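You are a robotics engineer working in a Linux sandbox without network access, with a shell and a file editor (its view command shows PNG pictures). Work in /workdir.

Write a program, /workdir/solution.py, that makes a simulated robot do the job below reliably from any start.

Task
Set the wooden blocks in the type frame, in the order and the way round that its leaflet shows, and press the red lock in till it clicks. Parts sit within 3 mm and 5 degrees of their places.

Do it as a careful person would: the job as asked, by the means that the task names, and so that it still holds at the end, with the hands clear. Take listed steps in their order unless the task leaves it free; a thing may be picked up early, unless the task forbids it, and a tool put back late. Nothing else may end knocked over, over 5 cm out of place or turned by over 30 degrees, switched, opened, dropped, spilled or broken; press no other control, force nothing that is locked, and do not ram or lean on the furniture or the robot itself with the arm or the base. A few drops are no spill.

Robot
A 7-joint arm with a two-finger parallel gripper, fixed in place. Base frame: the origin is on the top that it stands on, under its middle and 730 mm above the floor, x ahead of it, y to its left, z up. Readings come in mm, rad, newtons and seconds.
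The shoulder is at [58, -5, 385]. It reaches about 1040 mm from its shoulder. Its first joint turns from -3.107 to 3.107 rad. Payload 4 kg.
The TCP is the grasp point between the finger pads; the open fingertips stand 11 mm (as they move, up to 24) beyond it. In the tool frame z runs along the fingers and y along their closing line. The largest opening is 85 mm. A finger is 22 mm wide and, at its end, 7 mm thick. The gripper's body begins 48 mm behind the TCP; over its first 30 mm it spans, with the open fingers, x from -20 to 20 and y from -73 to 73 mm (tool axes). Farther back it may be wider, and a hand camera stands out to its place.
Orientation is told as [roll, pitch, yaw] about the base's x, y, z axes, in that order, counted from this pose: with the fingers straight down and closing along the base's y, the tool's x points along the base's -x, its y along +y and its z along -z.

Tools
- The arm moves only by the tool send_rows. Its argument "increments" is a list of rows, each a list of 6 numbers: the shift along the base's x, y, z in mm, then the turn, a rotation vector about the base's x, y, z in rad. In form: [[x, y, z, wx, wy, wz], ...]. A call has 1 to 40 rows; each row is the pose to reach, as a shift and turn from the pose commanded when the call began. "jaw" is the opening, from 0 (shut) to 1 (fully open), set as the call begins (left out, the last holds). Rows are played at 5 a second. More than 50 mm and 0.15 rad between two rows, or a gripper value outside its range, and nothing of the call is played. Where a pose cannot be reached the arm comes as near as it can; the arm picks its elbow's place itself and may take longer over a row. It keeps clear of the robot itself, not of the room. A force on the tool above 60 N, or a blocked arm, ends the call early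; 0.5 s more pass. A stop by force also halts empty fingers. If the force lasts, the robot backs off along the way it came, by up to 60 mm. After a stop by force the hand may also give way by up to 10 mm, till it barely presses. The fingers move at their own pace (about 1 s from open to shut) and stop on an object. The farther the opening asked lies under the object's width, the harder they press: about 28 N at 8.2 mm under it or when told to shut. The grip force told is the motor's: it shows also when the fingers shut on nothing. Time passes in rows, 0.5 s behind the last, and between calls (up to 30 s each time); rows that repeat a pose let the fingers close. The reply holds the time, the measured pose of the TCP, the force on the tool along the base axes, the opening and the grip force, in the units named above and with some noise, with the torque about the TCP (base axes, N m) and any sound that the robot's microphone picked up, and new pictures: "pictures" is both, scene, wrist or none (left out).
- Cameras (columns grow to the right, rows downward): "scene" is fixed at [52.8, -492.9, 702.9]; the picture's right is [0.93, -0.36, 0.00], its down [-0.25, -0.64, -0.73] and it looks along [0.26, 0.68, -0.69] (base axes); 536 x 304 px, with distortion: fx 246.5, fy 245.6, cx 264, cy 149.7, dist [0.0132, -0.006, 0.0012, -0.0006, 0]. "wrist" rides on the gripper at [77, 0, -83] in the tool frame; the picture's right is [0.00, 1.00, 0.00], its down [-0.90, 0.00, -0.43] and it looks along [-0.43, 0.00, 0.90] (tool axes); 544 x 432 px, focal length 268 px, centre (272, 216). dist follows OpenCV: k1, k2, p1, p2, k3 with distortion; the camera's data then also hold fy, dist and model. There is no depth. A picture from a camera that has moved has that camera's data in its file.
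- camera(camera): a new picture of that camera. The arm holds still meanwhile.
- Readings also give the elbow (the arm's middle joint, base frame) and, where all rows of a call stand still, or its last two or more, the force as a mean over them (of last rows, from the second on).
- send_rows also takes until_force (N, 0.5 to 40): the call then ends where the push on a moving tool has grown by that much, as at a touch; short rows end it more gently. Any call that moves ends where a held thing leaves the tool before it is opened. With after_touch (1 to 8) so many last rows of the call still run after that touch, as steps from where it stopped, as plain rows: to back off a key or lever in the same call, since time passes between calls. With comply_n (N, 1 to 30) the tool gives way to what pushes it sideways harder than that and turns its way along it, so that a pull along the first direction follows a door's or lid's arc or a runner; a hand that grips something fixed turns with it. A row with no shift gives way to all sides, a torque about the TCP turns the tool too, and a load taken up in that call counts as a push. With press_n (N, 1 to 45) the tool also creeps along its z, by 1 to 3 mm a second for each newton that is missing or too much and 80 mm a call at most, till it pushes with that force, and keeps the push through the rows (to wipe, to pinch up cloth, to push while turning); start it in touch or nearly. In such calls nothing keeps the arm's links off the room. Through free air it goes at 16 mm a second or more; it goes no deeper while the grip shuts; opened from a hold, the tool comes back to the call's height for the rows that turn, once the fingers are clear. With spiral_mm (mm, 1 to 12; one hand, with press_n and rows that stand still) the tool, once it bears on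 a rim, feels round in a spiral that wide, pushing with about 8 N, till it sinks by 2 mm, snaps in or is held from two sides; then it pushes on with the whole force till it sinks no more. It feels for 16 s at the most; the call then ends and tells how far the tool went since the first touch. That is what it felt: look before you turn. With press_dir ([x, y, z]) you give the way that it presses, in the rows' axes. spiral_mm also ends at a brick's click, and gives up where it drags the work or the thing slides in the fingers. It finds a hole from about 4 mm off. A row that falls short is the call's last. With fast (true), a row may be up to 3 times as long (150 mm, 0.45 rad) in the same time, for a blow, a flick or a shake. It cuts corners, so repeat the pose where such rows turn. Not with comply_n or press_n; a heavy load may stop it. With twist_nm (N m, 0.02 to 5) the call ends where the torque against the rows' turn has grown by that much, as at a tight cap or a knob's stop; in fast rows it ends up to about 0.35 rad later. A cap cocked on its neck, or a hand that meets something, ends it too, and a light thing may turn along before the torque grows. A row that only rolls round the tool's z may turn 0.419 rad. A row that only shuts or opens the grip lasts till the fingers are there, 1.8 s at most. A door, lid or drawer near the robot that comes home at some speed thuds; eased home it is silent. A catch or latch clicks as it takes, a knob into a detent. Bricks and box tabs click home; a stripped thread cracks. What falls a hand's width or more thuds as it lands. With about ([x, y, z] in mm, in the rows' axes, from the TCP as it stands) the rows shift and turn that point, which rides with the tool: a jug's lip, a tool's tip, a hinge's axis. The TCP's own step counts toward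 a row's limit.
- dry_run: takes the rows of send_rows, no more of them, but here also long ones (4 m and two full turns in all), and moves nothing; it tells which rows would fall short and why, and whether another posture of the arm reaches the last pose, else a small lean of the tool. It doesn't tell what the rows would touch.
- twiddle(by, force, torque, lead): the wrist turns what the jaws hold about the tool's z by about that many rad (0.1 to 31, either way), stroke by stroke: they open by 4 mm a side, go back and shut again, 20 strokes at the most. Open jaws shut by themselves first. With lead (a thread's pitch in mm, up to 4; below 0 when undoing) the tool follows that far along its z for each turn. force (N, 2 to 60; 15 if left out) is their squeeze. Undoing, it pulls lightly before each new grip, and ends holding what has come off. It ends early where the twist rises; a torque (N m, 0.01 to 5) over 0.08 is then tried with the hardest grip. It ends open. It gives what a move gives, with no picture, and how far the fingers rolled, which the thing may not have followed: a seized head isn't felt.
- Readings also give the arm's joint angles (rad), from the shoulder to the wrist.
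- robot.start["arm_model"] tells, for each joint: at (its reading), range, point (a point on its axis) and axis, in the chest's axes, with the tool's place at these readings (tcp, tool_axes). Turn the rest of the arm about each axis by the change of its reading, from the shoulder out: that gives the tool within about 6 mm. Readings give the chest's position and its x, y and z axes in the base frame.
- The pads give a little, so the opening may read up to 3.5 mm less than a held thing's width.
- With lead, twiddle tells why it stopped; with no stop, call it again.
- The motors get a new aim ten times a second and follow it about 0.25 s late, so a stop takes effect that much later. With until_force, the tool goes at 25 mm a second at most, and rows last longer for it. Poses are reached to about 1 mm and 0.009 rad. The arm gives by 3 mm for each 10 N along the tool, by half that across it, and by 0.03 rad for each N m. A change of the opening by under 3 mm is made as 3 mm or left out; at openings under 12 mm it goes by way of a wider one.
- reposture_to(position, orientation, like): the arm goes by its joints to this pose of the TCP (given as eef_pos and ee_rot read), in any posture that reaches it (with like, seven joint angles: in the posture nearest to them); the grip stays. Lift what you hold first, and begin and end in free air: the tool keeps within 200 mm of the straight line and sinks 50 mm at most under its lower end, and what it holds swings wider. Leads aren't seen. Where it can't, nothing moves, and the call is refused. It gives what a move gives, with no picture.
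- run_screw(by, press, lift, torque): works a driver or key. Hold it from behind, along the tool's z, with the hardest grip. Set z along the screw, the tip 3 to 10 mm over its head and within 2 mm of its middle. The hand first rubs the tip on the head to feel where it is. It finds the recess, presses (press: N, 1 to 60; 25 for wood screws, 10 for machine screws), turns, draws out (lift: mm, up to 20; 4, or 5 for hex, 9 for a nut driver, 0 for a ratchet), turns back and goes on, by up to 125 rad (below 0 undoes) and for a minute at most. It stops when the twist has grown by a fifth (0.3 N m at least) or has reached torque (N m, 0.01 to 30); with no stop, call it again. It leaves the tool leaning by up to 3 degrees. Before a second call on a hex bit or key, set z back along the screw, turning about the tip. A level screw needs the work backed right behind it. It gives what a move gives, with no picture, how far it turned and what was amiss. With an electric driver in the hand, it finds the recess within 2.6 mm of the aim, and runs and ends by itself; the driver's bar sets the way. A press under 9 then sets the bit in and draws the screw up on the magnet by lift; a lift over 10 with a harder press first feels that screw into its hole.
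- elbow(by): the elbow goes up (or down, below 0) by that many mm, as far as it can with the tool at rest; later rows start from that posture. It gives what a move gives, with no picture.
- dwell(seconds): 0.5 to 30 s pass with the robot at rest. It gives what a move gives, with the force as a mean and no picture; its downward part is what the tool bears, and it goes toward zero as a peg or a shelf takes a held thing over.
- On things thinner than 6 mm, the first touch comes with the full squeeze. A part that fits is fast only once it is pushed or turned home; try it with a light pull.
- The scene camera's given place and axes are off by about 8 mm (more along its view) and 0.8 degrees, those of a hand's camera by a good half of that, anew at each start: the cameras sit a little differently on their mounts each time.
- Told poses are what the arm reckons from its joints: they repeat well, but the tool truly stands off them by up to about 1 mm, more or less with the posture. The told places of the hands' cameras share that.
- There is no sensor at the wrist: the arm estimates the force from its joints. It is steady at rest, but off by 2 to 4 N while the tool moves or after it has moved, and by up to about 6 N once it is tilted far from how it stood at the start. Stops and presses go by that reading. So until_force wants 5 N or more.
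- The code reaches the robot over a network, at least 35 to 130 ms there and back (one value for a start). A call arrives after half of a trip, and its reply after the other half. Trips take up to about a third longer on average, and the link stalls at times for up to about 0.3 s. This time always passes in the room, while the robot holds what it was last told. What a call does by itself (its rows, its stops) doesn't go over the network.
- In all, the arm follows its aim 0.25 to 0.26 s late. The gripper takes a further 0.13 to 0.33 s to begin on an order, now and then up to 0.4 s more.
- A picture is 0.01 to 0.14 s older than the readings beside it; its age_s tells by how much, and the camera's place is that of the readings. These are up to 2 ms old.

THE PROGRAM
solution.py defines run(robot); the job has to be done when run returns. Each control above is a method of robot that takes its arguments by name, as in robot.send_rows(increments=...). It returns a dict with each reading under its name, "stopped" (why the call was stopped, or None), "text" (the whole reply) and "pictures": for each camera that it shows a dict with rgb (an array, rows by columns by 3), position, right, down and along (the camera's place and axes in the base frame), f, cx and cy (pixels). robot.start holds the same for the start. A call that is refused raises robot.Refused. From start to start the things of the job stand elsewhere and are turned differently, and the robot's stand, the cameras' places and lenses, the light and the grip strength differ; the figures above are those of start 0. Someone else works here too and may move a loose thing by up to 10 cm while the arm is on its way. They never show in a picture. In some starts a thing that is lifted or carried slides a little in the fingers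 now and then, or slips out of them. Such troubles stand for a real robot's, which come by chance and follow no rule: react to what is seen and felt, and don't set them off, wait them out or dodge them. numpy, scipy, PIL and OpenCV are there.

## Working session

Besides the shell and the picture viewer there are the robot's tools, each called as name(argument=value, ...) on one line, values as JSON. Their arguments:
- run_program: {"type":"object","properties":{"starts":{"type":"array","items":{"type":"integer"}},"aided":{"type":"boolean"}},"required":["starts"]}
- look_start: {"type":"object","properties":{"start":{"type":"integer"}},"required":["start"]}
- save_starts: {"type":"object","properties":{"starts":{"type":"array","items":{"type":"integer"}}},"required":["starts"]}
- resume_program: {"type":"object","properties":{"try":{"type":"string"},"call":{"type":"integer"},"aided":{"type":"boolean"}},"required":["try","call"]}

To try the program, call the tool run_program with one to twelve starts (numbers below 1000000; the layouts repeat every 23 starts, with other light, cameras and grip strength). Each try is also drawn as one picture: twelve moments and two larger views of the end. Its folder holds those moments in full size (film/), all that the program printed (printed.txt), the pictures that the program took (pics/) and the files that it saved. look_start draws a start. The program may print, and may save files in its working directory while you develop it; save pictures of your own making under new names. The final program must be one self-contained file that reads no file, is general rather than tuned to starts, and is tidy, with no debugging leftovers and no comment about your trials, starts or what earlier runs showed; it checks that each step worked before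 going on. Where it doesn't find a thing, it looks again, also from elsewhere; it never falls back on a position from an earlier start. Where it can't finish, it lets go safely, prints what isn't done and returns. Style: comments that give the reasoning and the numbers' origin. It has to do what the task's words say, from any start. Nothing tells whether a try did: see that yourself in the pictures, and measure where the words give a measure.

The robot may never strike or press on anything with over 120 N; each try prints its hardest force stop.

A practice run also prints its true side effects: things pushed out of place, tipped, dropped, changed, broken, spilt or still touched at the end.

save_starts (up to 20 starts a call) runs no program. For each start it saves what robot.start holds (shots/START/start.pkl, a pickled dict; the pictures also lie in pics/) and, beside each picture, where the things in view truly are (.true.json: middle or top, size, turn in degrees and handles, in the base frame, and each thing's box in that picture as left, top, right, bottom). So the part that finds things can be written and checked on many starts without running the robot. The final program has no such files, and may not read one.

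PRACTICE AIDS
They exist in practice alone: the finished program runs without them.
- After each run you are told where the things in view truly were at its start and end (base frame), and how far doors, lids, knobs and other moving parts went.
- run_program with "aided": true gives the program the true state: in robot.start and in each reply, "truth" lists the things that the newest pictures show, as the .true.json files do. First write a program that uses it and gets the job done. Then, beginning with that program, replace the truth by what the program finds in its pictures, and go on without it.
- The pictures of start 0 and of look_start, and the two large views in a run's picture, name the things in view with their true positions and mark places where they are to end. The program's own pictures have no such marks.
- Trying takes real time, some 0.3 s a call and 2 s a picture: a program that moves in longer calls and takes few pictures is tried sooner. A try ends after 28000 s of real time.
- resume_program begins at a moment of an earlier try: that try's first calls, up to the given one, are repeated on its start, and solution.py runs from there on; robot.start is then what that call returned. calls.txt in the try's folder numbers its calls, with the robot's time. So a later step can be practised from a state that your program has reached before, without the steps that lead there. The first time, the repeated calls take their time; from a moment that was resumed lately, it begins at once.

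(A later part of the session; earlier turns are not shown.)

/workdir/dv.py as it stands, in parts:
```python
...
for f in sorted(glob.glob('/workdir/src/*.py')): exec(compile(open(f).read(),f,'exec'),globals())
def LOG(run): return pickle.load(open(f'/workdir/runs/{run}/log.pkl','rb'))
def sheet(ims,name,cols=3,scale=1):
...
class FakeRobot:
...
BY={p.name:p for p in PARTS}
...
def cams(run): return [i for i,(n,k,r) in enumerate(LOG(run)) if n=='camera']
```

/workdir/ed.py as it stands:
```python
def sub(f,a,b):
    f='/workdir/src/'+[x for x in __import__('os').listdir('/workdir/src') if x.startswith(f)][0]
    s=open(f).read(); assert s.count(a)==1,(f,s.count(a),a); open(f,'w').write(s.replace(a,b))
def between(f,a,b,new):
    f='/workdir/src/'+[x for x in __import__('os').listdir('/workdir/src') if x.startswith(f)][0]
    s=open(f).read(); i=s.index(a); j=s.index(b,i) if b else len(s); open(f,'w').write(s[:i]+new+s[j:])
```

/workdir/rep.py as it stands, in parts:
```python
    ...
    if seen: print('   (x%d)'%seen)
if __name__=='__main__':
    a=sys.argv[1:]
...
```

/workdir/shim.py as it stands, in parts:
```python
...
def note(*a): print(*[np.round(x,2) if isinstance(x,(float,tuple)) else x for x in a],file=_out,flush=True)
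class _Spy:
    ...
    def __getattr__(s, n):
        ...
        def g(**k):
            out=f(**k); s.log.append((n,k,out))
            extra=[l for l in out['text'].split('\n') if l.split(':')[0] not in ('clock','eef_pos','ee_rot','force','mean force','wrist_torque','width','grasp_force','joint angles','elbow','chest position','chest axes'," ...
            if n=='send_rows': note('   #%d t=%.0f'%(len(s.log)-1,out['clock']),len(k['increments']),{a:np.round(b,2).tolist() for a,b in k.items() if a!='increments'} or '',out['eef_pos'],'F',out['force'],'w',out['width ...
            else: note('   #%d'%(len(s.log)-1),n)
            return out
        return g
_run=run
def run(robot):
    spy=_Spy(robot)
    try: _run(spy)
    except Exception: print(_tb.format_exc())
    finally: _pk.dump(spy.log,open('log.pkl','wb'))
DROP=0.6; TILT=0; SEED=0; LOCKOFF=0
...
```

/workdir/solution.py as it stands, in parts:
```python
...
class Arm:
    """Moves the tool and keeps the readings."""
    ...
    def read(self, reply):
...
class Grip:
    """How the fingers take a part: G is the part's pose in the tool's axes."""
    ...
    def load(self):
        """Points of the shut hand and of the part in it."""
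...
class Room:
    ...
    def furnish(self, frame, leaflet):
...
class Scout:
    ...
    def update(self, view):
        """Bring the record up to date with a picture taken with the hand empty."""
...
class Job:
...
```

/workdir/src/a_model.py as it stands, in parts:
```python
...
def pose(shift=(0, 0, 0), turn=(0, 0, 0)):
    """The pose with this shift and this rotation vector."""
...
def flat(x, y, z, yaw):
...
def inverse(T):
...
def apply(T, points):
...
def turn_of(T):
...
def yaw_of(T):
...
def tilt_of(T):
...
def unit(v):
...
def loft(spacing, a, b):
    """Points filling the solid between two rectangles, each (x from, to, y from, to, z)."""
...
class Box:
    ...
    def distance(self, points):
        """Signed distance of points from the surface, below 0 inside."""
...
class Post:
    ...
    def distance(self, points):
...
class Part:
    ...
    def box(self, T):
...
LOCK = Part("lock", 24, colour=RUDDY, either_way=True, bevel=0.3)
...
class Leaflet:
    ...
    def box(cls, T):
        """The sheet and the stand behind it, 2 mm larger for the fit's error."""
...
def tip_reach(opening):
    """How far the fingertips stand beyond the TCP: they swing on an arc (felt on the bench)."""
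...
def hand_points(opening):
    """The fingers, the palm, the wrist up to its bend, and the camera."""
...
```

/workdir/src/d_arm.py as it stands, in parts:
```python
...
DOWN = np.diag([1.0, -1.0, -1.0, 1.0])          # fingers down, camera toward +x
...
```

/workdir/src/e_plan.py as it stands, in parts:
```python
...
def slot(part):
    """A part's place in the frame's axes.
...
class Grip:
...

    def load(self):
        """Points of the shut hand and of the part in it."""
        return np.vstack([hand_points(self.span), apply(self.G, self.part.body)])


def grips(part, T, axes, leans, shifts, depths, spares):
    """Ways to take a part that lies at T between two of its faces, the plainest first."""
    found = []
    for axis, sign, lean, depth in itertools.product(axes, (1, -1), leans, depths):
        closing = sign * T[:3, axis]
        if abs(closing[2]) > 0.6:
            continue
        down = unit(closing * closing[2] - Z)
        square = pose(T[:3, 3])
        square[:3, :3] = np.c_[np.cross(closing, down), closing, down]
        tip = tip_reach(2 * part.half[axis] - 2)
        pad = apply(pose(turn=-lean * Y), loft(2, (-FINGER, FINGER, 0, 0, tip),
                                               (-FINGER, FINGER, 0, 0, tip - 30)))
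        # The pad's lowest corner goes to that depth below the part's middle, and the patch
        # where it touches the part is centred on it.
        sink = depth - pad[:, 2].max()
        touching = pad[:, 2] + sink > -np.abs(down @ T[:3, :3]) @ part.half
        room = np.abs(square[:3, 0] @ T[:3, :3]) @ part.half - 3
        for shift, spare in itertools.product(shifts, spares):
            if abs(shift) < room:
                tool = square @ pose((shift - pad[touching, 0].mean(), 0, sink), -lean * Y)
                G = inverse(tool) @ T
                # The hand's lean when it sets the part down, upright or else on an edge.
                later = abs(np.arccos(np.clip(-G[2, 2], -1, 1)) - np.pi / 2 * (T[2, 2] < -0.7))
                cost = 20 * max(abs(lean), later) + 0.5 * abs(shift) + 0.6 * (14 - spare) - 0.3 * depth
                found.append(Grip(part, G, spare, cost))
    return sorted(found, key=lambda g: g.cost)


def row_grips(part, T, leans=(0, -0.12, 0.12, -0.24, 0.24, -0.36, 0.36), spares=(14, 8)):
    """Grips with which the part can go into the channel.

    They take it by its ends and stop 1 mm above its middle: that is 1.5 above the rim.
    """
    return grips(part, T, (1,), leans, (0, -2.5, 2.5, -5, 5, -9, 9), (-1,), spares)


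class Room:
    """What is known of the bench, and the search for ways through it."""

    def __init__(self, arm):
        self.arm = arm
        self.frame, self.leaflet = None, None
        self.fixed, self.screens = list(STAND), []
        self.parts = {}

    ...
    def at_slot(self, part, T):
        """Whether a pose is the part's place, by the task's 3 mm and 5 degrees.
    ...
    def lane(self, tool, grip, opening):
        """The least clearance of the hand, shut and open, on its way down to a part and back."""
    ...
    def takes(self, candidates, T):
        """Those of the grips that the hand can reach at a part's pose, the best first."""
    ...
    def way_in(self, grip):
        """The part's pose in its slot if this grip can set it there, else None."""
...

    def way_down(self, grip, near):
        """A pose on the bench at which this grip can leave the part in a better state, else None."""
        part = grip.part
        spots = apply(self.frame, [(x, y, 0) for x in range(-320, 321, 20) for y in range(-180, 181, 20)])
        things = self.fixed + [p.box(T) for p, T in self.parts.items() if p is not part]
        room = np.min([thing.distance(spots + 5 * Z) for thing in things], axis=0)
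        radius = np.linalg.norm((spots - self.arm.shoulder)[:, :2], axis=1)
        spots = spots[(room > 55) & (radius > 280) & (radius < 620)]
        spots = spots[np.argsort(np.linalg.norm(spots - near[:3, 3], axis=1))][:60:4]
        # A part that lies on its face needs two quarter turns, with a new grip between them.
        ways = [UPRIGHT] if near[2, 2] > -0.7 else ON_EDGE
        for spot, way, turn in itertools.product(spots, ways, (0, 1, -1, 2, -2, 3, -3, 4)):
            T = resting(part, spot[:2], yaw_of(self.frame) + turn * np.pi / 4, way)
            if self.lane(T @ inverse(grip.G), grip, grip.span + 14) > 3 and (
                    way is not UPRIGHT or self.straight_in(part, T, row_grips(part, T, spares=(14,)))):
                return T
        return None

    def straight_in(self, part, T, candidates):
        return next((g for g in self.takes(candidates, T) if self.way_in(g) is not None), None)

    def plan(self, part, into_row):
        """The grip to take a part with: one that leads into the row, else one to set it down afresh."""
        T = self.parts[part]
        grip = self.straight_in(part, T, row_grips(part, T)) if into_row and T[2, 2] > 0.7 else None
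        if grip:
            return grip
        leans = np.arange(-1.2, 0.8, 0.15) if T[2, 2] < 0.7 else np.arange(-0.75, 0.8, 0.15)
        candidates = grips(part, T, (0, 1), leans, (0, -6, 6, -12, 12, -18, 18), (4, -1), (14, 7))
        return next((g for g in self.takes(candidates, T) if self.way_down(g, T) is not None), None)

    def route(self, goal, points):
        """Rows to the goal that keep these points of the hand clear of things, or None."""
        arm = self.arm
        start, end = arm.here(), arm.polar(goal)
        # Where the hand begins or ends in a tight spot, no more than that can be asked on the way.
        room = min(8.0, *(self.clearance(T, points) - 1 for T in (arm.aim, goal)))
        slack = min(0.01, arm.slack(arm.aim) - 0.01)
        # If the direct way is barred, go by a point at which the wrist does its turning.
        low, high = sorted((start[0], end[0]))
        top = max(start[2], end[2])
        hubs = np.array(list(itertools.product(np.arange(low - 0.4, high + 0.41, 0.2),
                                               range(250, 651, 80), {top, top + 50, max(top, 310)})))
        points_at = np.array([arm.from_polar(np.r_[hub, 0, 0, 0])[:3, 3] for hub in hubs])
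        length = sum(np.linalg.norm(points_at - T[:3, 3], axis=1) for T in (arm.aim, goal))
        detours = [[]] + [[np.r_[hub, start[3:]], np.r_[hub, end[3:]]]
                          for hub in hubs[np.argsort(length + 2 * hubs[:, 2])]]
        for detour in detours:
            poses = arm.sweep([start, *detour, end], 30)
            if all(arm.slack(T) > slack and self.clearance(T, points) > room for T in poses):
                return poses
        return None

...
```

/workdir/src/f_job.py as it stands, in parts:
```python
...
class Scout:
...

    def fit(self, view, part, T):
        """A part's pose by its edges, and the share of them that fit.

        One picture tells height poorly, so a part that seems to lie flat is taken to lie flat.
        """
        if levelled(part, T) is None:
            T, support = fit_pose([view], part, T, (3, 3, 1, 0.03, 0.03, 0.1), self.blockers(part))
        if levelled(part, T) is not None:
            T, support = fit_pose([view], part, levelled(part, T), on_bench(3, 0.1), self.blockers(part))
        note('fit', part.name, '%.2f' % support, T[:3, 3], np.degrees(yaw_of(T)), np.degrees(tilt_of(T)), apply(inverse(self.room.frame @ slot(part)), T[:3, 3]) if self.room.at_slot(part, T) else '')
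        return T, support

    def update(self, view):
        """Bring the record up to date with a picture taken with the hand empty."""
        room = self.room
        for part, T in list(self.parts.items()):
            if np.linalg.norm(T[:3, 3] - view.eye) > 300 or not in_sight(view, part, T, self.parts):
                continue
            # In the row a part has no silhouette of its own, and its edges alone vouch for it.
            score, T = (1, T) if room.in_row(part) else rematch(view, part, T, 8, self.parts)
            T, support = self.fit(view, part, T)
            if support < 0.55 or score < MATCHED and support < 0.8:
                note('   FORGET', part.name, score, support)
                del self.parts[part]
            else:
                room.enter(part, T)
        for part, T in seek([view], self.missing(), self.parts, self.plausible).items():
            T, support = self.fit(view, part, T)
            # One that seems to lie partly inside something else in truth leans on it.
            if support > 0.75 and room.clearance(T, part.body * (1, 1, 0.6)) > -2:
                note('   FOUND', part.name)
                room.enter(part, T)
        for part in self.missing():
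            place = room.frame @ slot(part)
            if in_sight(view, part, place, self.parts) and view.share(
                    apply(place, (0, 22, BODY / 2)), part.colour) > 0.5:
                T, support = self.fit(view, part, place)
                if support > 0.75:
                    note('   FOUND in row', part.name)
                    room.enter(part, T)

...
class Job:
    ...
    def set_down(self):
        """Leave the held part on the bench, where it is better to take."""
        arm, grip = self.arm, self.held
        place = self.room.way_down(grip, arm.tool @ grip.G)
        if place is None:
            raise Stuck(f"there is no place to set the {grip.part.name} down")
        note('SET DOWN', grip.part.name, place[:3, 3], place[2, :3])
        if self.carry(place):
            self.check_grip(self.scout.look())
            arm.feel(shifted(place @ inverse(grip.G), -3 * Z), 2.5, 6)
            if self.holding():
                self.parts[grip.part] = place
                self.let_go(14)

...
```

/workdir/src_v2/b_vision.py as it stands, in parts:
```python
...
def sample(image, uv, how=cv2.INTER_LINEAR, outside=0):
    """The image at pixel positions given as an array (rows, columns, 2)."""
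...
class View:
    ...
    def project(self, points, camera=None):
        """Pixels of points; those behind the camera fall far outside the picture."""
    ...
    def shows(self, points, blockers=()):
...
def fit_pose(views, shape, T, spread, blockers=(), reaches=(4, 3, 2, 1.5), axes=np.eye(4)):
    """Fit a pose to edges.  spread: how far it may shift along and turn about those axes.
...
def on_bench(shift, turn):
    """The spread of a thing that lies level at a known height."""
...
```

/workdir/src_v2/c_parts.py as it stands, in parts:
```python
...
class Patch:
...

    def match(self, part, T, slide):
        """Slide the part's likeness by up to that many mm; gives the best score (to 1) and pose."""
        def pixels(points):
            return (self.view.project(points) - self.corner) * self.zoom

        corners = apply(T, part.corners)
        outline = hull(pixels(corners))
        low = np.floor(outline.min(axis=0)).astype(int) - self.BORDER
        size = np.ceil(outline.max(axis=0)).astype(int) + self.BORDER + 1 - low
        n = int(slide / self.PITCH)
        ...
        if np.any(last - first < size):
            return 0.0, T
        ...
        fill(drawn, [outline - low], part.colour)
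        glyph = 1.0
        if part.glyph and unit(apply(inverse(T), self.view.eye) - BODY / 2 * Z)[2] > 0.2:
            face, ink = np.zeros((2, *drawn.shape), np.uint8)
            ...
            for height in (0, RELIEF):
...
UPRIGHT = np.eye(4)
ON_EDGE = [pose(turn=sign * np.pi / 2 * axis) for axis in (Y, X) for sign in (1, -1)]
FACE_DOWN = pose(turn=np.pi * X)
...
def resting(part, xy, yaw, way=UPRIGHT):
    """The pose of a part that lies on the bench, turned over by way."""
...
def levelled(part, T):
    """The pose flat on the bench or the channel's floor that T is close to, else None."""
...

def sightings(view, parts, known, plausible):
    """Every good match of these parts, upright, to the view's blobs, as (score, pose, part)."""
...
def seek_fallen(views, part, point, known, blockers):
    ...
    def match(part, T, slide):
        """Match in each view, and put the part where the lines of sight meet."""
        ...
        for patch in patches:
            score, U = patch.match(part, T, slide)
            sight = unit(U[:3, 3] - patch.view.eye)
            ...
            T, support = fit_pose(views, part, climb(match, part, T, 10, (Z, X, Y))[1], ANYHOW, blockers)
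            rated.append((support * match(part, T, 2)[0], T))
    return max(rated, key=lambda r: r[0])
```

```bash
cd /workdir && export OMP_NUM_THREADS=1 OPENBLAS_NUM_THREADS=1 && python3 rep.py 016_start28 016_start32 016_start30 | cut -c1-170
```

```text
== 016_start28
18 TAKE drop axis 0 cost -1.2 <true [703 283  12] y-144 t0>
24 SET DOWN drop [626.49 251.2 10.5 ] [0. 0. 1.]
26 in hand 0.78 [ 0.9 -0.25 -1.94] [-0.07 -0.05 0.01]
29 TAKE drop axis 1 cost 2.7 <true [625 251  12] y45 t0>
38 INJECTED DROP drop
38 LOST drop
48 EXAMINE [310.32 74.4 10.5 ] 3 drop 0.8 [310.16 70.08 23.94] [ 0.1 -0.15 0.98] 8.39 <true [309  70  25] y13 t12>
48 TAKE drop axis 1 cost 4.8 <true [309  70  25] y13 t12>
63 TAKE T axis 1 cost 0.3 <true [390 351  12] y-73 t0>
72 INJECTED DROP T
72 LOST T
82 EXAMINE [336.72 112.99 10.5 ] 3 T 0.81 [334.07 104.79 24.33] [-0.13 -0.18 -0.98] 6.57 <true [334 105  25] y5 t12>
82 TAKE T axis 0 cost 13.8 <true [334 105  25] y5 t12>
84  FORGET N 0.52 0.7 <true [426  98  12] y-47 t0>
88 SET DOWN T [414.36 39.06 25. ] [ 0. -1. 0.]
90 in hand 0.89 [-0.92 1.02 -2.85] [-0. -0.01 0. ]
== 016_start32
11 TAKE drop axis 1 cost 0.3 <true [218 402  12] y94 t0>
26 TAKE T axis 1 cost 0.3 <true [ 79 436  12] y164 t0>
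35 INJECTED DROP T
35 LOST T
45 EXAMINE [415.43 327.19 10.5 ] 3 T 0.82 [416.44 320.05 23.93] [-0.05 -0.2 0.98] 7.88 <true [417 320  25] y-166 t13>
45 TAKE T axis 1 cost 3.8 <true [417 320  25] y-166 t13>
60 TAKE N axis 1 cost 0.3 <true [416 405  12] y171 t0>
75 TAKE I axis 1 cost 1.6 <true [306 435  12] y118 t0>
83 SET DOWN I [359.64 414.82 10.5 ] [0. 0. 1.]
88 TAKE I axis 1 cost 1.6 <true [359 415  12] y180 t0>
103 TAKE R axis 1 cost 0.3 <true [303 198  12] y100 t0>
118 TAKE P axis 1 cost 0.3 <true [380 197  12] y22 t0>
127 INJECTED DROP P
127 LOST P
137 EXAMINE [283.57 306.04 10.5 ] 3 P 0.87 [291.5 310.04 23.62] [0.03 0.22 0.97] 7.31 <true [292 311  25] y-176 t13>
== 016_start30
11 TAKE drop axis 1 cost 0.3 <true [581   2  12] y-48 t0>
32  FOUND T <true [471 472  12] y-149 t0>
32 TAKE T axis 1 cost 0.3 <true [471 472  12] y-149 t0>
41 INJECTED DROP T
41 LOST T
51 EXAMINE [392.21 69.05 10.5 ] 3 T 0.84 [385.7 72.25 24.38] [-0. -0.23 0.97] 8.31 <true [386  72  25] y50 t14>
51 TAKE T axis 1 cost 2.8 <true [386  72  25] y50 t14>
66 TAKE N axis 1 cost 0.3 <true [720 144  12] y150 t0>
81 TAKE I axis 1 cost 6.3 <true [261 -56  12] y-60 t0>
90 INJECTED DROP I
90 LOST I
100 EXAMINE [402.64 81.12 10.5 ] 3 I 0.81 [399.98 88. 24.74] [-0. -0.24 0.97] 8.63 <true [401  88  25] y-135 t14>
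```

```bash
cd /workdir && export OMP_NUM_THREADS=1 OPENBLAS_NUM_THREADS=1 && python3 rep.py 016_start26 | cut -c1-150 | head -90
```

```text
== 016_start26
11 TAKE drop axis 1 cost 0.3 <true [358 434  12] y-107 t0>
20 INJECTED DROP drop
20 LOST drop
30 EXAMINE [434.36 339.76 10.5 ] 3 drop 0.84 [435.47 332.03 25.26] [-0.05 -0.29 0.96] 7.43 <true [436 331  27] y-170 t17>
30 TAKE drop axis 1 cost 4.9 <true [436 331  27] y-170 t17>
49  FOUND T <true [ 93 319  12] y85 t0>
49 TAKE T axis 1 cost 0.3 <true [ 93 319  12] y85 t0>
58 INJECTED DROP T
58 LOST T
68 EXAMINE [364.9 334.42 10.5 ] 3 T 0.84 [356.46 334.04 25.81] [ 0.08 -0.32 0.94] 6.67 <true [357 333  28] y167 t19>
68 TAKE T axis 1 cost 1.9 <true [357 333  28] y167 t19>
83 TAKE N axis 1 cost 0.3 <true [183 452  12] y132 t0>
92 INJECTED DROP N
92 LOST N
102 EXAMINE [380.33 318.14 10.5 ] 3 N 0.88 [376.82 319.08 23.73] [0.06 0.2 0.98] 7.2 <true [377 318  25] y16 t12>
102 TAKE N axis 1 cost 6.4 <true [377 318  25] y16 t12>
117 TAKE I axis 1 cost 1.6 <true [585 315  12] y-43 t0>
132 TAKE R axis 1 cost 0.3 <true [468 182  12] y-139 t0>
147 TAKE P axis 1 cost 0.3 <true [571 477  12] y-126 t0>
162 TAKE leaf axis 1 cost 0.3 <true [475 484  12] y122 t0>
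169 LOST leaf
173  FOUND leaf <true [405 441  12] y137 t0>
173 TAKE leaf axis 1 cost 0.3 <true [405 441  12] y137 t0>
181 in hand 0.88 [ 0.69 0.73 -5.3 ] [-0.02 0.11 -0.01]
188 TAKE lock axis 1 cost 0.3 <true [282 404  10] y67 t0>
194 LOST lock
198  FOUND lock <true [278 405  10] y80 t0>
198 TAKE lock axis 1 cost 0.3 <true [278 405  10] y80 t0>
207 INJECTED DROP lock
207 LOST lock
217 EXAMINE [157.8 314.72 10.5 ] 3 lock 0.95 [162.08 314.84 15.86] [ 0.15 -0.15 0.98] 0.11 <true [162 314  16] y-139 t167>
217 TAKE lock axis 1 cost 2.7 <true [162 314  16] y-139 t167>
228 down [ 0.56 0.01 14.56]
229 spiral [ 3.7 0.63 14.65] clock: 425.2
229 eef_pos: [221.6, 314.6, 56.8]
229 ee_rot: [0.003, -0.033, 3.121]
229 force: [0.1, -3.7, 8.8]
229 mean force: [0.08, -1.25, 7.56]
229 wrist_torque: [0.0, 0.29, 0.09]
229 width: 50.0
229 grasp_force: 28.3
229 joint angles: [1.018, 0.812, -0.07, 2.155, 0.124, 0.195, -1.208]
229 elbow: [224.9, 257.0, 674.9]
229 joints allow a
235 down [-0.43 -0.11 14.68]
236 spiral [ 1.7 0.79 14.68] clock: 453.2
236 eef_pos: [219.5, 313.9, 56.8]
236 ee_rot: [0.0, -0.04, 0.0]
236 force: [3.0, -4.2, 7.6]
236 mean force: [-0.48, -1.06, 7.76]
236 wrist_torque: [0.22, 0.13, 0.0]
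236 width: 50.0
236 grasp_force: 27.6
236 joint angles: [0.747, 0.901, -0.536, 2.183, 1.342, 0.461, 0.733]
236 elbow: [304.9, 217.9, 649.1]
236 joints allow a tur
237 SET DOWN lock [119.67 316. 10.5 ] [0. 0. 1.]
242 TAKE lock axis 1 cost 0.3 <true [120 316  10] y0 t180>
244 UNWOUND [1.367, 0.499, -0.026, 2.391, 0.054, 0.248, 1.281]
255 down [-0.25 -0.19 14.2 ]
256 spiral [-1.83 2.99 14.01] clock: 500.6
256 eef_pos: [225.0, 312.2, 55.0]
256 ee_rot: [-0.003, 0.004, 3.138]
256 force: [0.5, 2.2, 9.0]
256 mean force: [-0.26, -0.59, 7.54]
256 wrist_torque: [0.0, 0.01, 0.07]
256 width: 50.0
256 grasp_force: 27.6
256 joint angles: [1.351, 0.834, 0.37, 2.192, -1.087, 0.305, -0.035]
256 elbow: [133.8, 303.9, 666.0]
256 joints allow a
262 down [ 0.44 0.25 14.11]
263 spiral [-0.12 3.75 14.01] clock: 524.1
263 eef_pos: [223.2, 311.6, 55.0]
263 ee_rot: [-0.002, 0.002, 3.122]
263 force: [2.7, -0.2, 9.6]
263 mean force: [0.61, -0.94, 7.77]
263 wrist_torque: [0.16, 0.18, -0.15]
263 width: 50.0
263 grasp_force: 27.8
263 joint angles: [1.332, 0.829, 0.339, 2.194, -1.047, 0.286, -0.087]
263 elbow: [140.1, 300.9, 667.7]
263 joints allo
264 SET DOWN lock [239.58 215.89 10.5 ] [0. 0. 1.]
269 TAKE lock axis 1 cost 0.3 <true [239 216  10] y0 t180>
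280 down [-0.42 0.28 13.61]
281 spiral [-2.15 2.48 13.81] clock: 562.7
281 eef_pos: [224.4, 312.8, 55.0]
281 ee_rot: [-0.005, 0.003, -3.142]Exception ignored on flushing sys.stdout:
BrokenPipeError: [Errno 32] Broken pipe
```

```bash
cd /workdir && export OMP_NUM_THREADS=1 OPENBLAS_NUM_THREADS=1 && nproc && cat > rp.py <<'E'
"""replay a logged run with its own solution.py and save the room's state before every call"""
import pickle,sys,os,numpy as np,tempfile
def replay(run):
    d=f'/workdir/runs/{run}'; L=pickle.load(open(d+'/log.pkl','rb')); os.chdir(tempfile.mkdtemp())
    G={'__name__':'sol'}; exec(compile(open(d+'/solution.py').read(),'sol','exec'),G)
    S={}; jobs=[]
    init=G['Job'].__init__
    def i2(s,r): jobs.append(s); init(s,r)
    G['Job'].__init__=i2
    class R:
        class Refused(Exception): pass
        start=L[0][2]; i=0
        def __getattr__(s,n):
            def g(**k):
                j=jobs[0]; S[s.i]=snap(j); s.i+=1
                if s.i>=len(L): raise KeyboardInterrupt
                assert L[s.i][0]==n,(s.i,n)
                return L[s.i][2]
            return g
    def snap(j): return dict(frame=j.room.frame,leaflet=j.room.leaflet,mount=j.arm.mount,aim=j.arm.aim,parts={p.name:T for p,T in j.parts.items()},held=j.held and (j.held.part.name,j.held.G))
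    r=R()
    try: G['_run'](r)
    except KeyboardInterrupt: pass
    S[r.i]=snap(jobs[0]); pickle.dump(S,open(d+'/states.pkl','wb'))
for r in sys.argv[1:]: replay(r)
E
cat >> dv.py <<'E'
def job_at(run,i):
    """the job as it stood after call i, with the present code"""
    L=LOG(run); S=pickle.load(open(f'/workdir/runs/{run}/states.pkl','rb'))[i]
    job=Job(FakeRobot(L[0][2])); job.arm.read([r for n,k,r in L[:i+1] if n!='camera'][-1]); job.arm.aim=S['aim']; job.arm.mount=S['mount']
    job.room.furnish(S['frame'],S['leaflet']); job.parts.update({BY[n]:T for n,T in S['parts'].items()})
    if S['held']: job.held=Grip(BY[S['held'][0]],S['held'][1])
    job.L=L
    def view(k):
        arm=Arm(FakeRobot(L[0][2])); arm.mount=S['mount']; arm.read([r for n,_,r in L[:k+1] if n!='camera'][-1]); v=arm.view(L[k][2]); v.screens=job.room.screens; return v
    job.view=view
    return job
E
python3 - <<'E'
s=open('/workdir/shim.py').read()
s=s.replace("""            out=f(**k); s.log.append((n,k,out))""","""            _S[len(s.log)-1]=_snap(); out=f(**k); s.log.append((n,k,out))""")
s=s.replace("_run=run\n","""_S={}; _jobs=[]; _init=Job.__init__
def _i2(s,r): _jobs.append(s); _init(s,r)
Job.__init__=_i2
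def _snap():
    j=_jobs[0]; return dict(frame=j.room.frame,leaflet=j.room.leaflet,mount=j.arm.mount,aim=j.arm.aim,parts={p.name:T for p,T in j.parts.items()},held=j.held and (j.held.part.name,j.held.G))
_run=run
""")
s=s.replace("finally: _pk.dump(spy.log,open('log.pkl','wb'))","finally: _pk.dump(spy.log,open('log.pkl','wb')); _S[len(spy.log)-1]=_snap(); _pk.dump(_S,open('states.pkl','wb'))")
open('/workdir/shim.py','w').write(s)
E
(for r in 28 32 30 26; do timeout 550 python3 rp.py 016_start$r > tmp/rp$r.txt 2>&1 & done; wait); tail -n2 tmp/rp??.txt; ls runs/016_*/states.pkl;  python3 rep.py 016_start26 281 700 | grep -v '^[0-9]* [a-z_ ]*: ' | grep -v 'down \|spiral\|joints' | cut -c1-130 | tail -32
```

```text
1
==> tmp/rp26.txt <==

==> tmp/rp28.txt <==
Not done: the fingers can't get at the T.  The lock is not pressed in; blocks not set: T, N, I, R, P, leaf.

==> tmp/rp30.txt <==
Not done: the fingers can't get at the I.  The lock is not pressed in; blocks not set: I, R, P, leaf.

==> tmp/rp32.txt <==
Not done: the fingers can't get at the P.  The lock is not pressed in; blocks not set: P, leaf.
runs/016_start26/states.pkl
runs/016_start28/states.pkl
runs/016_start30/states.pkl
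runs/016_start32/states.pkl
434 in hand 1.00 [ 0.32 -0.07 -2.47] [-0.01 0.01 -0. ]
439 SET DOWN lock [239.58 215.89 10.5 ] [0. 0. 1.]
444 TAKE lock axis 1 cost 0.3 <true [239 215  10] y0 t180>
464 SET DOWN lock [239.58 215.89 10.5 ] [0. 0. 1.]
469 TAKE lock axis 1 cost 0.3 <true [240 216  10] y1 t180>
489 SET DOWN lock [239.58 215.89 10.5 ] [0. 0. 1.]
494 TAKE lock axis 1 cost 0.3 <true [239 215  10] y0 t180>
514 SET DOWN lock [239.58 215.89 10.5 ] [0. 0. 1.]
519 TAKE lock axis 1 cost 0.3 <true [239 215  10] y1 t180>
539 SET DOWN lock [239.58 215.89 10.5 ] [0. 0. 1.]
544 TAKE lock axis 1 cost 0.3 <true [240 214  10] y0 t180>
559 in hand 1.00 [ 0.34 -0.55 -2.54] [ 0.02 -0.01 0.04]
564 SET DOWN lock [239.58 215.89 10.5 ] [0. 0. 1.]
569 TAKE lock axis 1 cost 0.3 <true [239 216  10] y0 t180>
576 LOST lock
580  FOUND lock <true [229 242  10] y-21 t180>
580 TAKE lock axis 1 cost 13.6 <true [229 242  10] y-21 t180>
600 SET DOWN lock [119.67 316. 10.5 ] [0. 0. 1.]
605 TAKE lock axis 1 cost 0.3 <true [119 316  10] y0 t180>
625 SET DOWN lock [239.58 215.89 10.5 ] [0. 0. 1.]
630 TAKE lock axis 1 cost 0.3 <true [239 215  10] y0 t180>
636 LOST lock
640  FOUND lock <true [239 216  10] y1 t180>
640 TAKE lock axis 1 cost 0.3 <true [239 216  10] y1 t180>
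660 SET DOWN lock [239.58 215.89 10.5 ] [0. 0. 1.]
661 LOST lock
665  FOUND lock <true [238 230  10] y157 t180>
665 TAKE lock axis 1 cost 0.3 <true [238 230  10] y157 t180>
672 LOST lock
676  FOUND lock <true [149 302  10] y-12 t0>
676 TAKE lock axis 1 cost 0.3 <true [149 302  10] y-12 t0>
692 pressed -0.4 snap
```

```bash
cd /workdir && export OMP_NUM_THREADS=1 OPENBLAS_NUM_THREADS=1 && cat > t13.py <<'E'
from dv import *
def crop(v,c,r=70,s=4):
    u=v.project(c); im=v.rgb[:,:,::-1].astype(np.uint8)
    im=cv2.copyMakeBorder(im,r,r,r,r,cv2.BORDER_CONSTANT); x,y=np.clip(u.astype(int),0,(543,431))
    return cv2.resize(im[y:y+2*r,x:x+2*r],None,fx=s,fy=s,interpolation=cv2.INTER_CUBIC)
if __name__=='__main__':
    run='016_start26'; ims=[]
    cs=cams(run)
    for a in (242,269,676,188,579,213):
        k=[c for c in cs if c>=a][0]; j=job_at(run,k); v=j.view(k)
        t=[t for t in v and j.L[k][2]['truth'] if t['name']=='red lock'][0]
        print(k,t['centre'],t['tilt'],np.linalg.norm(v.eye-t['centre']))
        ims.append(crop(v,np.array(t['centre'],float),75,3))
    sheet(ims,'a')
E
python3 t13.py
```

```text
246 [120.0, 316.0, 10.0] 180 162.3508520469159
271 [239.0, 216.0, 10.0] 180 162.2770382226023
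676 [149.0, 302.0, 10.0] 0 302.7264854087647
188 [282.0, 404.0, 10.0] 0 179.97055575507153
580 [229.0, 242.0, 10.0] 180 272.3788127111387
213 [162.0, 314.0, 16.0] 167 274.6635299407083
```

View /workdir/tmp/a.png

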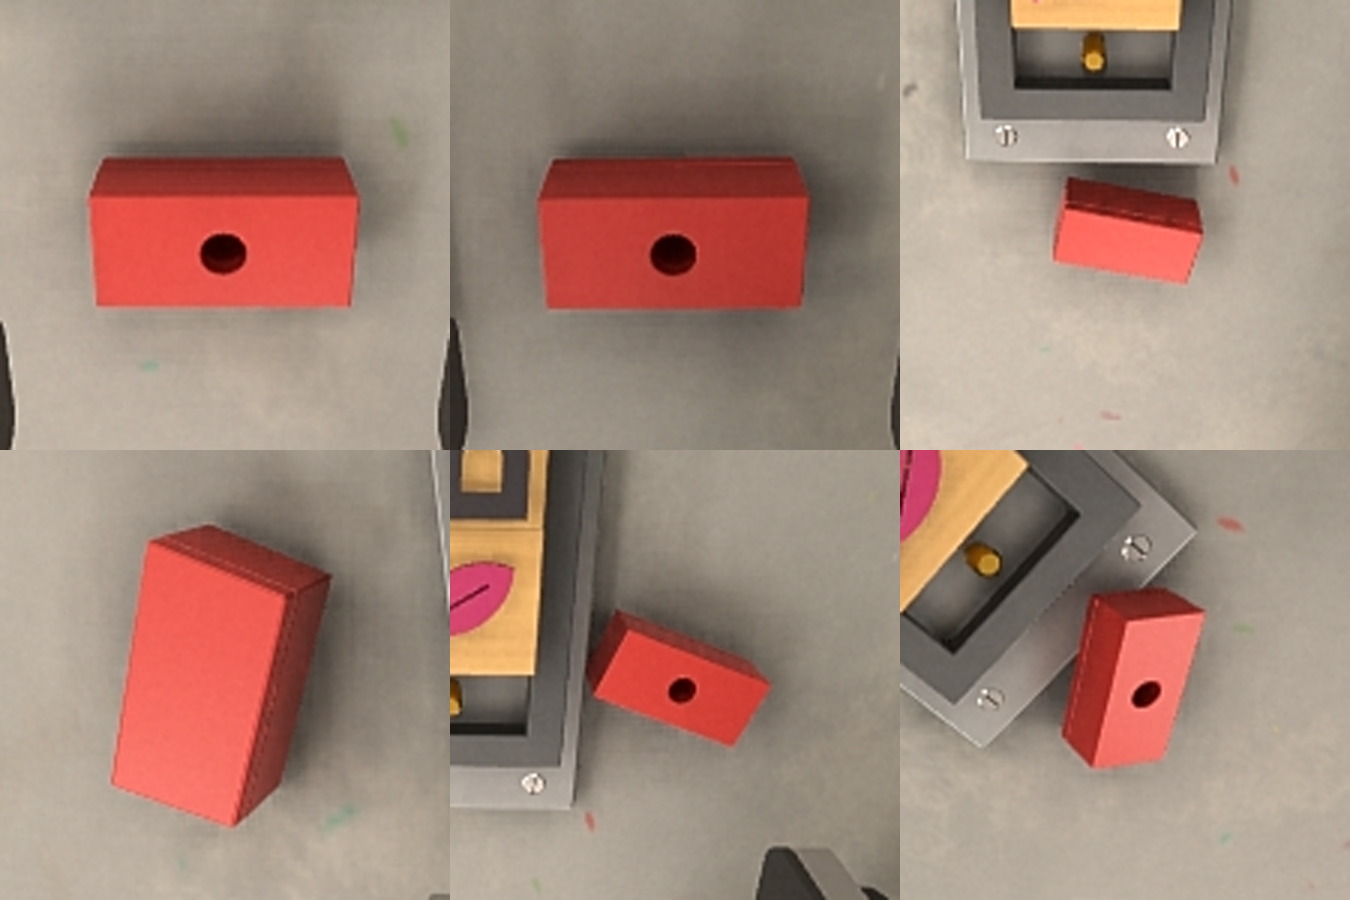

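```bash
cd /workdir && export OMP_NUM_THREADS=1 OPENBLAS_NUM_THREADS=1 && cat > t14.py <<'E'
from dv import *
def why(room,tool,g):
    out=[]
    names=['stand']*4+['rim+y','rim-y','rim+x','rim-x','plate','leaflet']+['other']*6
    things=list(zip(names,room.fixed))+[(p.name,p.box(T)) for p,T in room.parts.items() if p is not g.part]
    for w in (g.opening,g.span):
        P=apply(tool,hand_points(w)); d=[(t.distance(P).min(),n) for n,t in things]+[(P[:,2].min(),'bench')]
        out.append('%.1f %s'%min(d))
    return out
if __name__=='__main__':
  for run,i,name in (('016_start32',137,'P'),('016_start30',100,'I')):
    j=job_at(run,i); room=j.room; p=BY[name]; T=room.parts[p]; rel=inverse(room.frame@slot(p))@T
    print(run,rel[:3,3],turn_of(rel))
    c=row_grips(p,T); r=[(room.lane(T@inverse(g.G),g,g.opening),g) for g in c]
    for l,g in sorted(r,key=lambda x:-x[0])[:4]: print('  row %.1f cost %.1f'%(l,g.cost),g.opening,why(room,T@inverse(g.G),g),room.way_in(g) is not None)
    c=grips(p,T,(0,1),np.arange(-0.75,0.8,0.15),(0,-6,6,-12,12,-18,18),(4,-1),(14,7)); r=[(room.lane(T@inverse(g.G),g,g.opening),g) for g in c]
    for l,g in sorted(r,key=lambda x:-x[0])[:4]: print('  any %.1f cost %.1f'%(l,g.cost),g.axis,g.opening,why(room,T@inverse(g.G),g))
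E
python3 t14.py
```

```text
016_start32 [5.45 4.8  5.12] [ 0.23 -0.02  0.07]
  row -0.1 cost 7.8 64 ['1.0 rim-y', '-0.1 rim-y'] True
  row -0.1 cost 7.8 64 ['1.0 rim-y', '-0.1 rim-y'] True
  row -0.1 cost 11.4 58 ['0.3 rim-y', '-0.1 rim-y'] True
  row -0.1 cost 11.4 58 ['0.3 rim-y', '-0.1 rim-y'] True
  any 0.1 cost 9.9 1 64 ['1.0 rim-y', '0.1 rim-y']
  any 0.1 cost 14.1 1 57 ['0.2 rim-y', '0.1 rim-y']
  any 0.1 cost 9.9 1 64 ['1.0 rim-y', '0.1 rim-y']
  any 0.1 cost 14.1 1 57 ['0.2 rim-y', '0.1 rim-y']
016_start30 [ 6.51 -6.48  6.24] [-0.24  0.    0.  ]
  row 0.3 cost 4.0 64 ['1.7 rim+y', '0.3 rim+y'] False
  row 0.3 cost 7.6 58 ['1.1 rim+y', '0.3 rim+y'] False
  row 0.3 cost 2.8 64 ['1.7 rim+y', '0.3 rim+y'] False
  row 0.3 cost 6.4 58 ['1.1 rim+y', '0.3 rim+y'] False
  any 0.3 cost 3.4 1 64 ['1.7 rim+y', '0.3 rim+y']
  any 0.3 cost 7.6 1 57 ['1.0 rim+y', '0.3 rim+y']
  any 0.3 cost 6.4 1 64 ['1.7 rim+y', '0.3 rim+y']
  any 0.3 cost 10.6 1 57 ['1.0 rim+y', '0.3 rim+y']
```

```bash
cd /workdir && export OMP_NUM_THREADS=1 OPENBLAS_NUM_THREADS=1 && python3 - <<'E'
from ed import *
sub('c','''    def match(self, part, T, slide):
        """Slide the part's likeness by up to that many mm; gives the best score (to 1) and pose."""''','''    def match(self, part, T, slide, glyph=1.0):
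        """Slide the part's likeness by up to that many mm; gives the best score (to 1) and pose.

        glyph is the credit for the printing face if it is turned away and can't be checked.
        """''')
sub('c','''        glyph = 1.0
        if part.glyph''','''        if part.glyph''')
sub('c','''            score, U = patch.match(part, T, slide)''','''            score, U = patch.match(part, T, slide, 0.5 if part.glyph else 1.0)''')
sub('c','''            rated.append((support * match(part, T, 2)[0], T))''','''            sure = all(hole_agrees(view, part, T, blockers) for view in views)
            rated.append((sure * support * match(part, T, 2)[0], T))''')
sub('c','''def sightings(view''','''def hole_agrees(view, part, T, blockers):
    """Whether the view bears out which way up the lock lies: only its underside has a dark hole."""
    for normal in (Z, X, -X, -Z) if part is LOCK else ():
        points = apply(T, normal * part.half + np.outer((-12, -2, 0, 2, 12), Y))
        if (unit(view.eye - points[2]) @ T[:3, :3] @ normal > 0.4
                and view.shows(points, blockers).all()):
            grey = sample(view.grey, view.project(points)[None])[0]
            # The hole is darker than the face by about 1.3 in log brightness.
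            if (min(grey[0], grey[4]) - grey[1:4].min() > 0.4) != (normal[2] < 0):
                return False
    return True


def sightings(view''')
between('f','''    def fit(self, view, part, T):''','''    def update(self''','''    def fit(self, view, part, T):
        """A part's pose by its edges, and the share of them that fit."""
        blockers, fits = self.blockers(part), []
        # The lock is nearly square across, so each of its long sides is tried as the upper one.
        for k in range(4 if part is LOCK and not self.room.at_slot(part, T) else 1):
            U = T @ pose(turn=k * np.pi / 2 * Y)
            if levelled(part, U) is None:
                U, support = fit_pose([view], part, U, (3, 3, 1, 0.03, 0.03, 0.1), blockers)
            # One picture tells height poorly, so a part that seems to lie flat is taken to lie flat.
            if levelled(part, U) is not None:
                U, support = fit_pose([view], part, levelled(part, U), on_bench(3, 0.1), blockers)
            fits.append((U, support * hole_agrees(view, part, U, blockers)))
        T, support = max(fits, key=lambda f: f[1] + 0.1 * (f is fits[0]))
        note('fit', part.name, ['%.2f' % f[1] for f in fits], T[:3, 3], np.degrees(yaw_of(T)), np.degrees(tilt_of(T)), apply(inverse(self.room.frame @ slot(part)), T[:3, 3]) if self.room.at_slot(part, T) else '')
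        return T, support

''')
between('e','''def grips(part''','''class Room:''','''def grips(part, T, axes, leans, shifts, depths, spares):
    """Ways to take a part that lies at T between two of its faces, the plainest first."""
    found = []
    for axis, sign, lean, depth in itertools.product(axes, (1, -1), leans, depths):
        closing = sign * T[:3, axis]
        if abs(closing[2]) > 0.6:
            continue
        down = unit(closing * closing[2] - Z)
        square = pose(T[:3, 3])
        square[:3, :3] = np.c_[np.cross(closing, down), closing, down]
        tip = tip_reach(2 * part.half[axis] - 2)
        pad = loft(2, (-10, 10, 0, 0, tip - 1), (-10, 10, 0, 0, tip - 31))      # 4 square mm a point
        leaning = apply(pose(turn=-lean * Y), pad)
        # The pad's lowest corner goes to that depth below the part's middle, and the patch
        # where it touches the part is centred on it.
        sink = depth - leaning[:, 2].max() - np.cos(lean) - abs(np.sin(lean))
        touching = leaning[:, 2] + sink > -np.abs(down @ T[:3, :3]) @ part.half
        for shift, spare in itertools.product(shifts, spares) if touching.any() else ():
            G = inverse(square @ pose((shift - leaning[touching, 0].mean(), 0, sink), -lean * Y)) @ T
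            area = 4 * np.all(np.abs(apply(inverse(G), pad)) < part.half, axis=1).sum()
            # The hand's lean when it sets the part down, upright or else on an edge.
            later = abs(np.arccos(np.clip(-G[2, 2], -1, 1)) - np.pi / 2 * (T[2, 2] < -0.7))
            cost = (20 * max(abs(lean), later) + 0.5 * abs(shift) + 0.6 * (14 - spare)
                    - 0.3 * depth + 0.1 * max(0, 180 - area))
            if area > 70:
                found.append(Grip(part, G, spare, cost))
    return sorted(found, key=lambda g: g.cost)


def row_grips(part, T, spares=(14, 8)):
    """Grips with which the part can go into the channel.

    They take it by its ends and stop 1 mm above its middle: that is 1.5 above the rim.
    A part that lies aslant in the frame may leave room only for a shallower grip.
    """
    return grips(part, T, (1,), np.arange(-0.36, 0.4, 0.12), (0, -2.5, 2.5, -5, 5, -9, 9), (-1, -4), spares)


''')
between('e','''    def way_down(self''','''    def straight_in''','''    def way_down(self, grip, near, ways):
        """A pose on the bench, one of these ways up, at which this grip can leave the part, else None."""
        part = grip.part
        ways = [way for way in ways if apply(resting(part, (0, 0), 0, way) @ inverse(grip.G),
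                                             hand_points(grip.span))[:, 2].min() > 3]
        if not ways:
            return None
        spots = apply(self.frame, [(x, y, 0) for x in range(-320, 321, 20) for y in range(-180, 181, 20)])
        things = self.fixed + [p.box(T) for p, T in self.parts.items() if p is not part]
        room = np.min([thing.distance(spots + 5 * Z) for thing in things], axis=0)
        radius = np.linalg.norm((spots - self.arm.shoulder)[:, :2], axis=1)
        spots = spots[(room > 55) & (radius > 280) & (radius < 620)]
        spots = spots[np.argsort(np.linalg.norm(spots - near[:3, 3], axis=1))][:120:4]
        for way, spot, turn in itertools.product(ways, spots, (0, 1, -1, 2, -2, 3, -3, 4)):
            T = resting(part, spot[:2], yaw_of(self.frame) + turn * np.pi / 4, way)
            if self.lane(T @ inverse(grip.G), grip, grip.span + 14) > 3 and (
                    way is not UPRIGHT or self.straight_in(part, T, row_grips(part, T, spares=(14,)))):
                return T
        return None

''')
between('e','''        leans = np.arange(-1.2''','''    def route(''','''        leans = np.arange(-1.2, 0.8, 0.15) if T[2, 2] < 0.7 else np.arange(-0.75, 0.8, 0.15)
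        candidates = grips(part, T, (0, 1), leans, (0, -6, 6, -12, 12, -18, 18), (4, -1, -5, -12), (14, 7))
        # A part that lies on its face needs two quarter turns, with a new grip between them.
        # One that can't be turned where it lies is first brought into the open.
        for ways in ([UPRIGHT], ON_EDGE, [FACE_DOWN]):
            able = [g for g in candidates if any(g.can_leave(way) for way in ways)]
            grip = next((g for g in self.takes(able, T) if self.way_down(g, T, ways) is not None), None)
            if grip:
                return grip
        return None

''')
sub('e','''        ways = [way for way in ways if apply(resting(part, (0, 0), 0, way) @ inverse(grip.G),
                                             hand_points(grip.span))[:, 2].min() > 3]
        if not ways:
            return None
''','')
sub('e','''itertools.product(ways, spots, (0, 1, -1, 2, -2, 3, -3, 4)):''','''itertools.product(filter(grip.can_leave, ways), spots,
                                                 (0, 1, -1, 2, -2, 3, -3, 4)):''')
sub('e','''    def load(self):''','''    def can_leave(self, way):
        """Whether the hand stays off the bench when it sets the part down this way up."""
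        tool = resting(self.part, (0, 0), 0, way) @ inverse(self.G)
        return apply(tool, hand_points(self.span))[:, 2].min() > 3

    def load(self):''')
sub('f','''self.room.way_down(grip, arm.tool @ grip.G)''','''self.room.way_down(grip, arm.tool @ grip.G, [UPRIGHT, *ON_EDGE, FACE_DOWN])''')
E
cat > t15.py <<'E'
from t14 import *
def desc(room,g,T):
    if g is None: return 'NONE'
    tool=T@inverse(g.G); D=room.way_in(g)
    s='ax%d open%d cost%.1f lean%.2f clear%.1f'%(g.axis,g.opening,g.cost,tilt_of(tool@DOWN),room.lane(tool,g,g.opening))
    if D is None:
        D=room.way_down(g,T,[UPRIGHT,*ON_EDGE,FACE_DOWN]); s+=' -> down up=%s lean%.2f'%(np.round(D[2,:3],1),tilt_of(D@inverse(g.G)@DOWN))
    return s,D
if __name__=='__main__':
  for run,i,name in (('016_start32',137,'P'),('016_start30',100,'I'),('016_start28',94,'T')):
    j=job_at(run,i); room=j.room; p=BY[name]; T=room.parts[p]; t=time.time()
    print(run,desc(room,room.plan(p,True),T)[0],'%.1fs'%(time.time()-t))
  j=job_at('016_start28',94); room=j.room; xy=room.parts[BY['T']][:2,3]; del room.parts[BY['T']]
  for name in ('I','leaf','lock'):
    p=BY[name]; old=room.parts[p]
    for way in (ON_EDGE[0],ON_EDGE[2],FACE_DOWN):
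      for yaw in (0.3,2.0,4.2):
        T=resting(p,xy,yaw,way); t=time.time(); line=''
        for k in range(4):
            room.parts[p]=T; g=room.plan(p,True)
            if g is None: line+=' NONE'; break
            s,T=desc(room,g,T); line+=' | '+s
            if room.way_in(g) is not None: break
        print(name,np.round(way[2,:3]),yaw,'%.0fs'%(time.time()-t),line.replace('open','o').replace('cost','c').replace('clear','cl').replace('lean','l').replace('down up=',''),flush=True)
    room.parts[p]=old
E
python3 t15.py | cut -c1-230
```

```text
016_start32 ax1 open64 cost6.6 lean0.23 clear2.4 0.5s
016_start30 ax1 open64 cost9.7 lean0.24 clear3.2 0.3s
016_start28 ax0 open45 cost21.2 lean0.75 clear21.1 -> down up=[0. 0. 1.] lean0.82 0.3s
I [-1.  0.  0.] 0.3 0s  | ax1 o64 c28.4 l0.30 cl5.7 -> [0. 0. 1.] l1.27 | ax1 o64 c0.3 l0.00 cl11.7
I [-1.  0.  0.] 2.0 0s  | ax1 o64 c28.4 l0.30 cl5.7 -> [0. 0. 1.] l1.27 | ax1 o64 c0.3 l0.00 cl11.7
I [-1.  0.  0.] 4.2 0s  | ax1 o64 c28.4 l0.30 cl5.7 -> [0. 0. 1.] l1.27 | ax1 o64 c0.3 l0.00 cl11.7
I [0. 1. 0.] 0.3 0s  | ax0 o33 c21.2 l0.75 cl21.1 -> [0. 0. 1.] l0.82 | ax1 o64 c0.3 l0.00 cl11.7
I [0. 1. 0.] 2.0 0s  | ax0 o33 c21.2 l0.75 cl13.1 -> [0. 0. 1.] l0.82 | ax1 o64 c0.3 l0.00 cl11.7
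I [0. 1. 0.] 4.2 0s  | ax0 o33 c25.8 l1.05 cl17.2 -> [0. 0. 1.] l0.52 | ax1 o64 c0.3 l0.00 cl11.7
I [ 0.  0. -1.] 0.3 1s  | ax0 o33 c15.2 l0.75 cl8.9 -> [0. 1. 0.] l0.82 | ax0 o33 c21.2 l0.75 cl21.1 -> [0. 0. 1.] l0.82 | ax1 o64 c0.3 l0.00 cl11.7
I [ 0.  0. -1.] 2.0 1s  | ax0 o33 c18.2 l0.60 cl8.9 -> [0. 1. 0.] l0.97 | ax0 o33 c21.2 l0.75 cl21.1 -> [0. 0. 1.] l0.82 | ax1 o64 c0.3 l0.00 cl11.7
I [ 0.  0. -1.] 4.2 1s  | ax0 o33 c15.2 l0.75 cl8.9 -> [ 0. -1.  0.] l0.82 | ax0 o33 c21.2 l0.75 cl21.1 -> [0. 0. 1.] l0.82 | ax1 o64 c0.3 l0.00 cl11.7
leaf [-1.  0.  0.] 0.3 0s  | ax1 o64 c21.2 l0.75 cl9.6 -> [0. 0. 1.] l0.82 | ax1 o64 c0.3 l0.00 cl11.7
leaf [-1.  0.  0.] 2.0 0s  | ax1 o64 c21.2 l0.75 cl7.7 -> [0. 0. 1.] l0.82 | ax1 o64 c0.3 l0.00 cl11.7
leaf [-1.  0.  0.] 4.2 0s  | ax1 o64 c21.2 l0.75 cl18.2 -> [0. 0. 1.] l0.82 | ax1 o64 c0.3 l0.00 cl11.7
leaf [0. 1. 0.] 0.3 0s  | ax0 o58 c21.2 l0.75 cl21.2 -> [0. 0. 1.] l0.82 | ax1 o64 c0.3 l0.00 cl11.7
leaf [0. 1. 0.] 2.0 0s  | ax0 o58 c21.2 l0.75 cl10.9 -> [0. 0. 1.] l0.82 | ax1 o64 c0.3 l0.00 cl11.7
leaf [0. 1. 0.] 4.2 0s  | ax0 o58 c25.8 l1.05 cl16.1 -> [0. 0. 1.] l0.52 | ax1 o64 c0.3 l0.00 cl11.7
leaf [ 0.  0. -1.] 0.3 1s  | ax0 o58 c15.2 l0.75 cl9.0 -> [0. 1. 0.] l0.82 | ax0 o58 c21.2 l0.75 cl11.2 -> [0. 0. 1.] l0.82 | ax1 o64 c0.3 l0.00 cl11.7
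leaf [ 0.  0. -1.] 2.0 1s  | ax1 o64 c15.2 l0.75 cl9.0 -> [1. 0. 0.] l0.82 | ax1 o64 c21.2 l0.75 cl7.8 -> [0. 0. 1.] l0.82 | ax1 o64 c0.3 l0.00 cl11.7
leaf [ 0.  0. -1.] 4.2 1s  | ax1 o64 c15.2 l0.75 cl9.0 -> [1. 0. 0.] l0.82 | ax1 o64 c21.2 l0.75 cl7.8 -> [0. 0. 1.] l0.82 | ax1 o64 c0.3 l0.00 cl11.7
lock [-1.  0.  0.] 0.3 0s  | ax1 o64 c27.2 l0.30 cl8.2 -> [0. 0. 1.] l1.27 | ax1 o64 c0.3 l0.00 cl11.7
lock [-1.  0.  0.] 2.0 0s  | ax1 o64 c27.2 l0.30 cl8.2 -> [0. 0. 1.] l1.27 | ax1 o64 c0.3 l0.00 cl11.7
lock [-1.  0.  0.] 4.2 0s  | ax1 o64 c27.2 l0.30 cl8.2 -> [0. 0. 1.] l1.27 | ax1 o64 c0.3 l0.00 cl11.7
lock [0. 1. 0.] 0.3 0s  | ax0 o38 c21.2 l0.75 cl21.1 -> [0. 0. 1.] l0.82 | ax1 o64 c0.3 l0.00 cl11.7
lock [0. 1. 0.] 2.0 0s  | ax0 o38 c21.2 l0.75 cl12.7 -> [0. 0. 1.] l0.82 | ax1 o64 c0.3 l0.00 cl11.7
lock [0. 1. 0.] 4.2 0s  | ax0 o38 c25.8 l1.05 cl17.0 -> [0. 0. 1.] l0.52 | ax1 o64 c0.3 l0.00 cl11.7
lock [ 0.  0. -1.] 0.3 1s  | ax0 o38 c15.2 l0.75 cl6.6 -> [0. 1. 0.] l0.82 | ax0 o38 c21.2 l0.75 cl21.1 -> [0. 0. 1.] l0.82 | ax1 o64 c0.3 l0.00 cl11.7
lock [ 0.  0. -1.] 2.0 1s  | ax0 o38 c18.2 l0.60 cl6.6 -> [0. 1. 0.] l0.97 | ax0 o38 c21.2 l0.75 cl21.1 -> [0. 0. 1.] l0.82 | ax1 o64 c0.3 l0.00 cl11.7
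lock [ 0.  0. -1.] 4.2 1s  | ax0 o38 c15.2 l0.75 cl6.6 -> [ 0. -1.  0.] l0.82 | ax0 o38 c21.2 l0.75 cl21.1 -> [0. 0. 1.] l0.82 | ax1 o64 c0.3 l0.00 cl11.7
```

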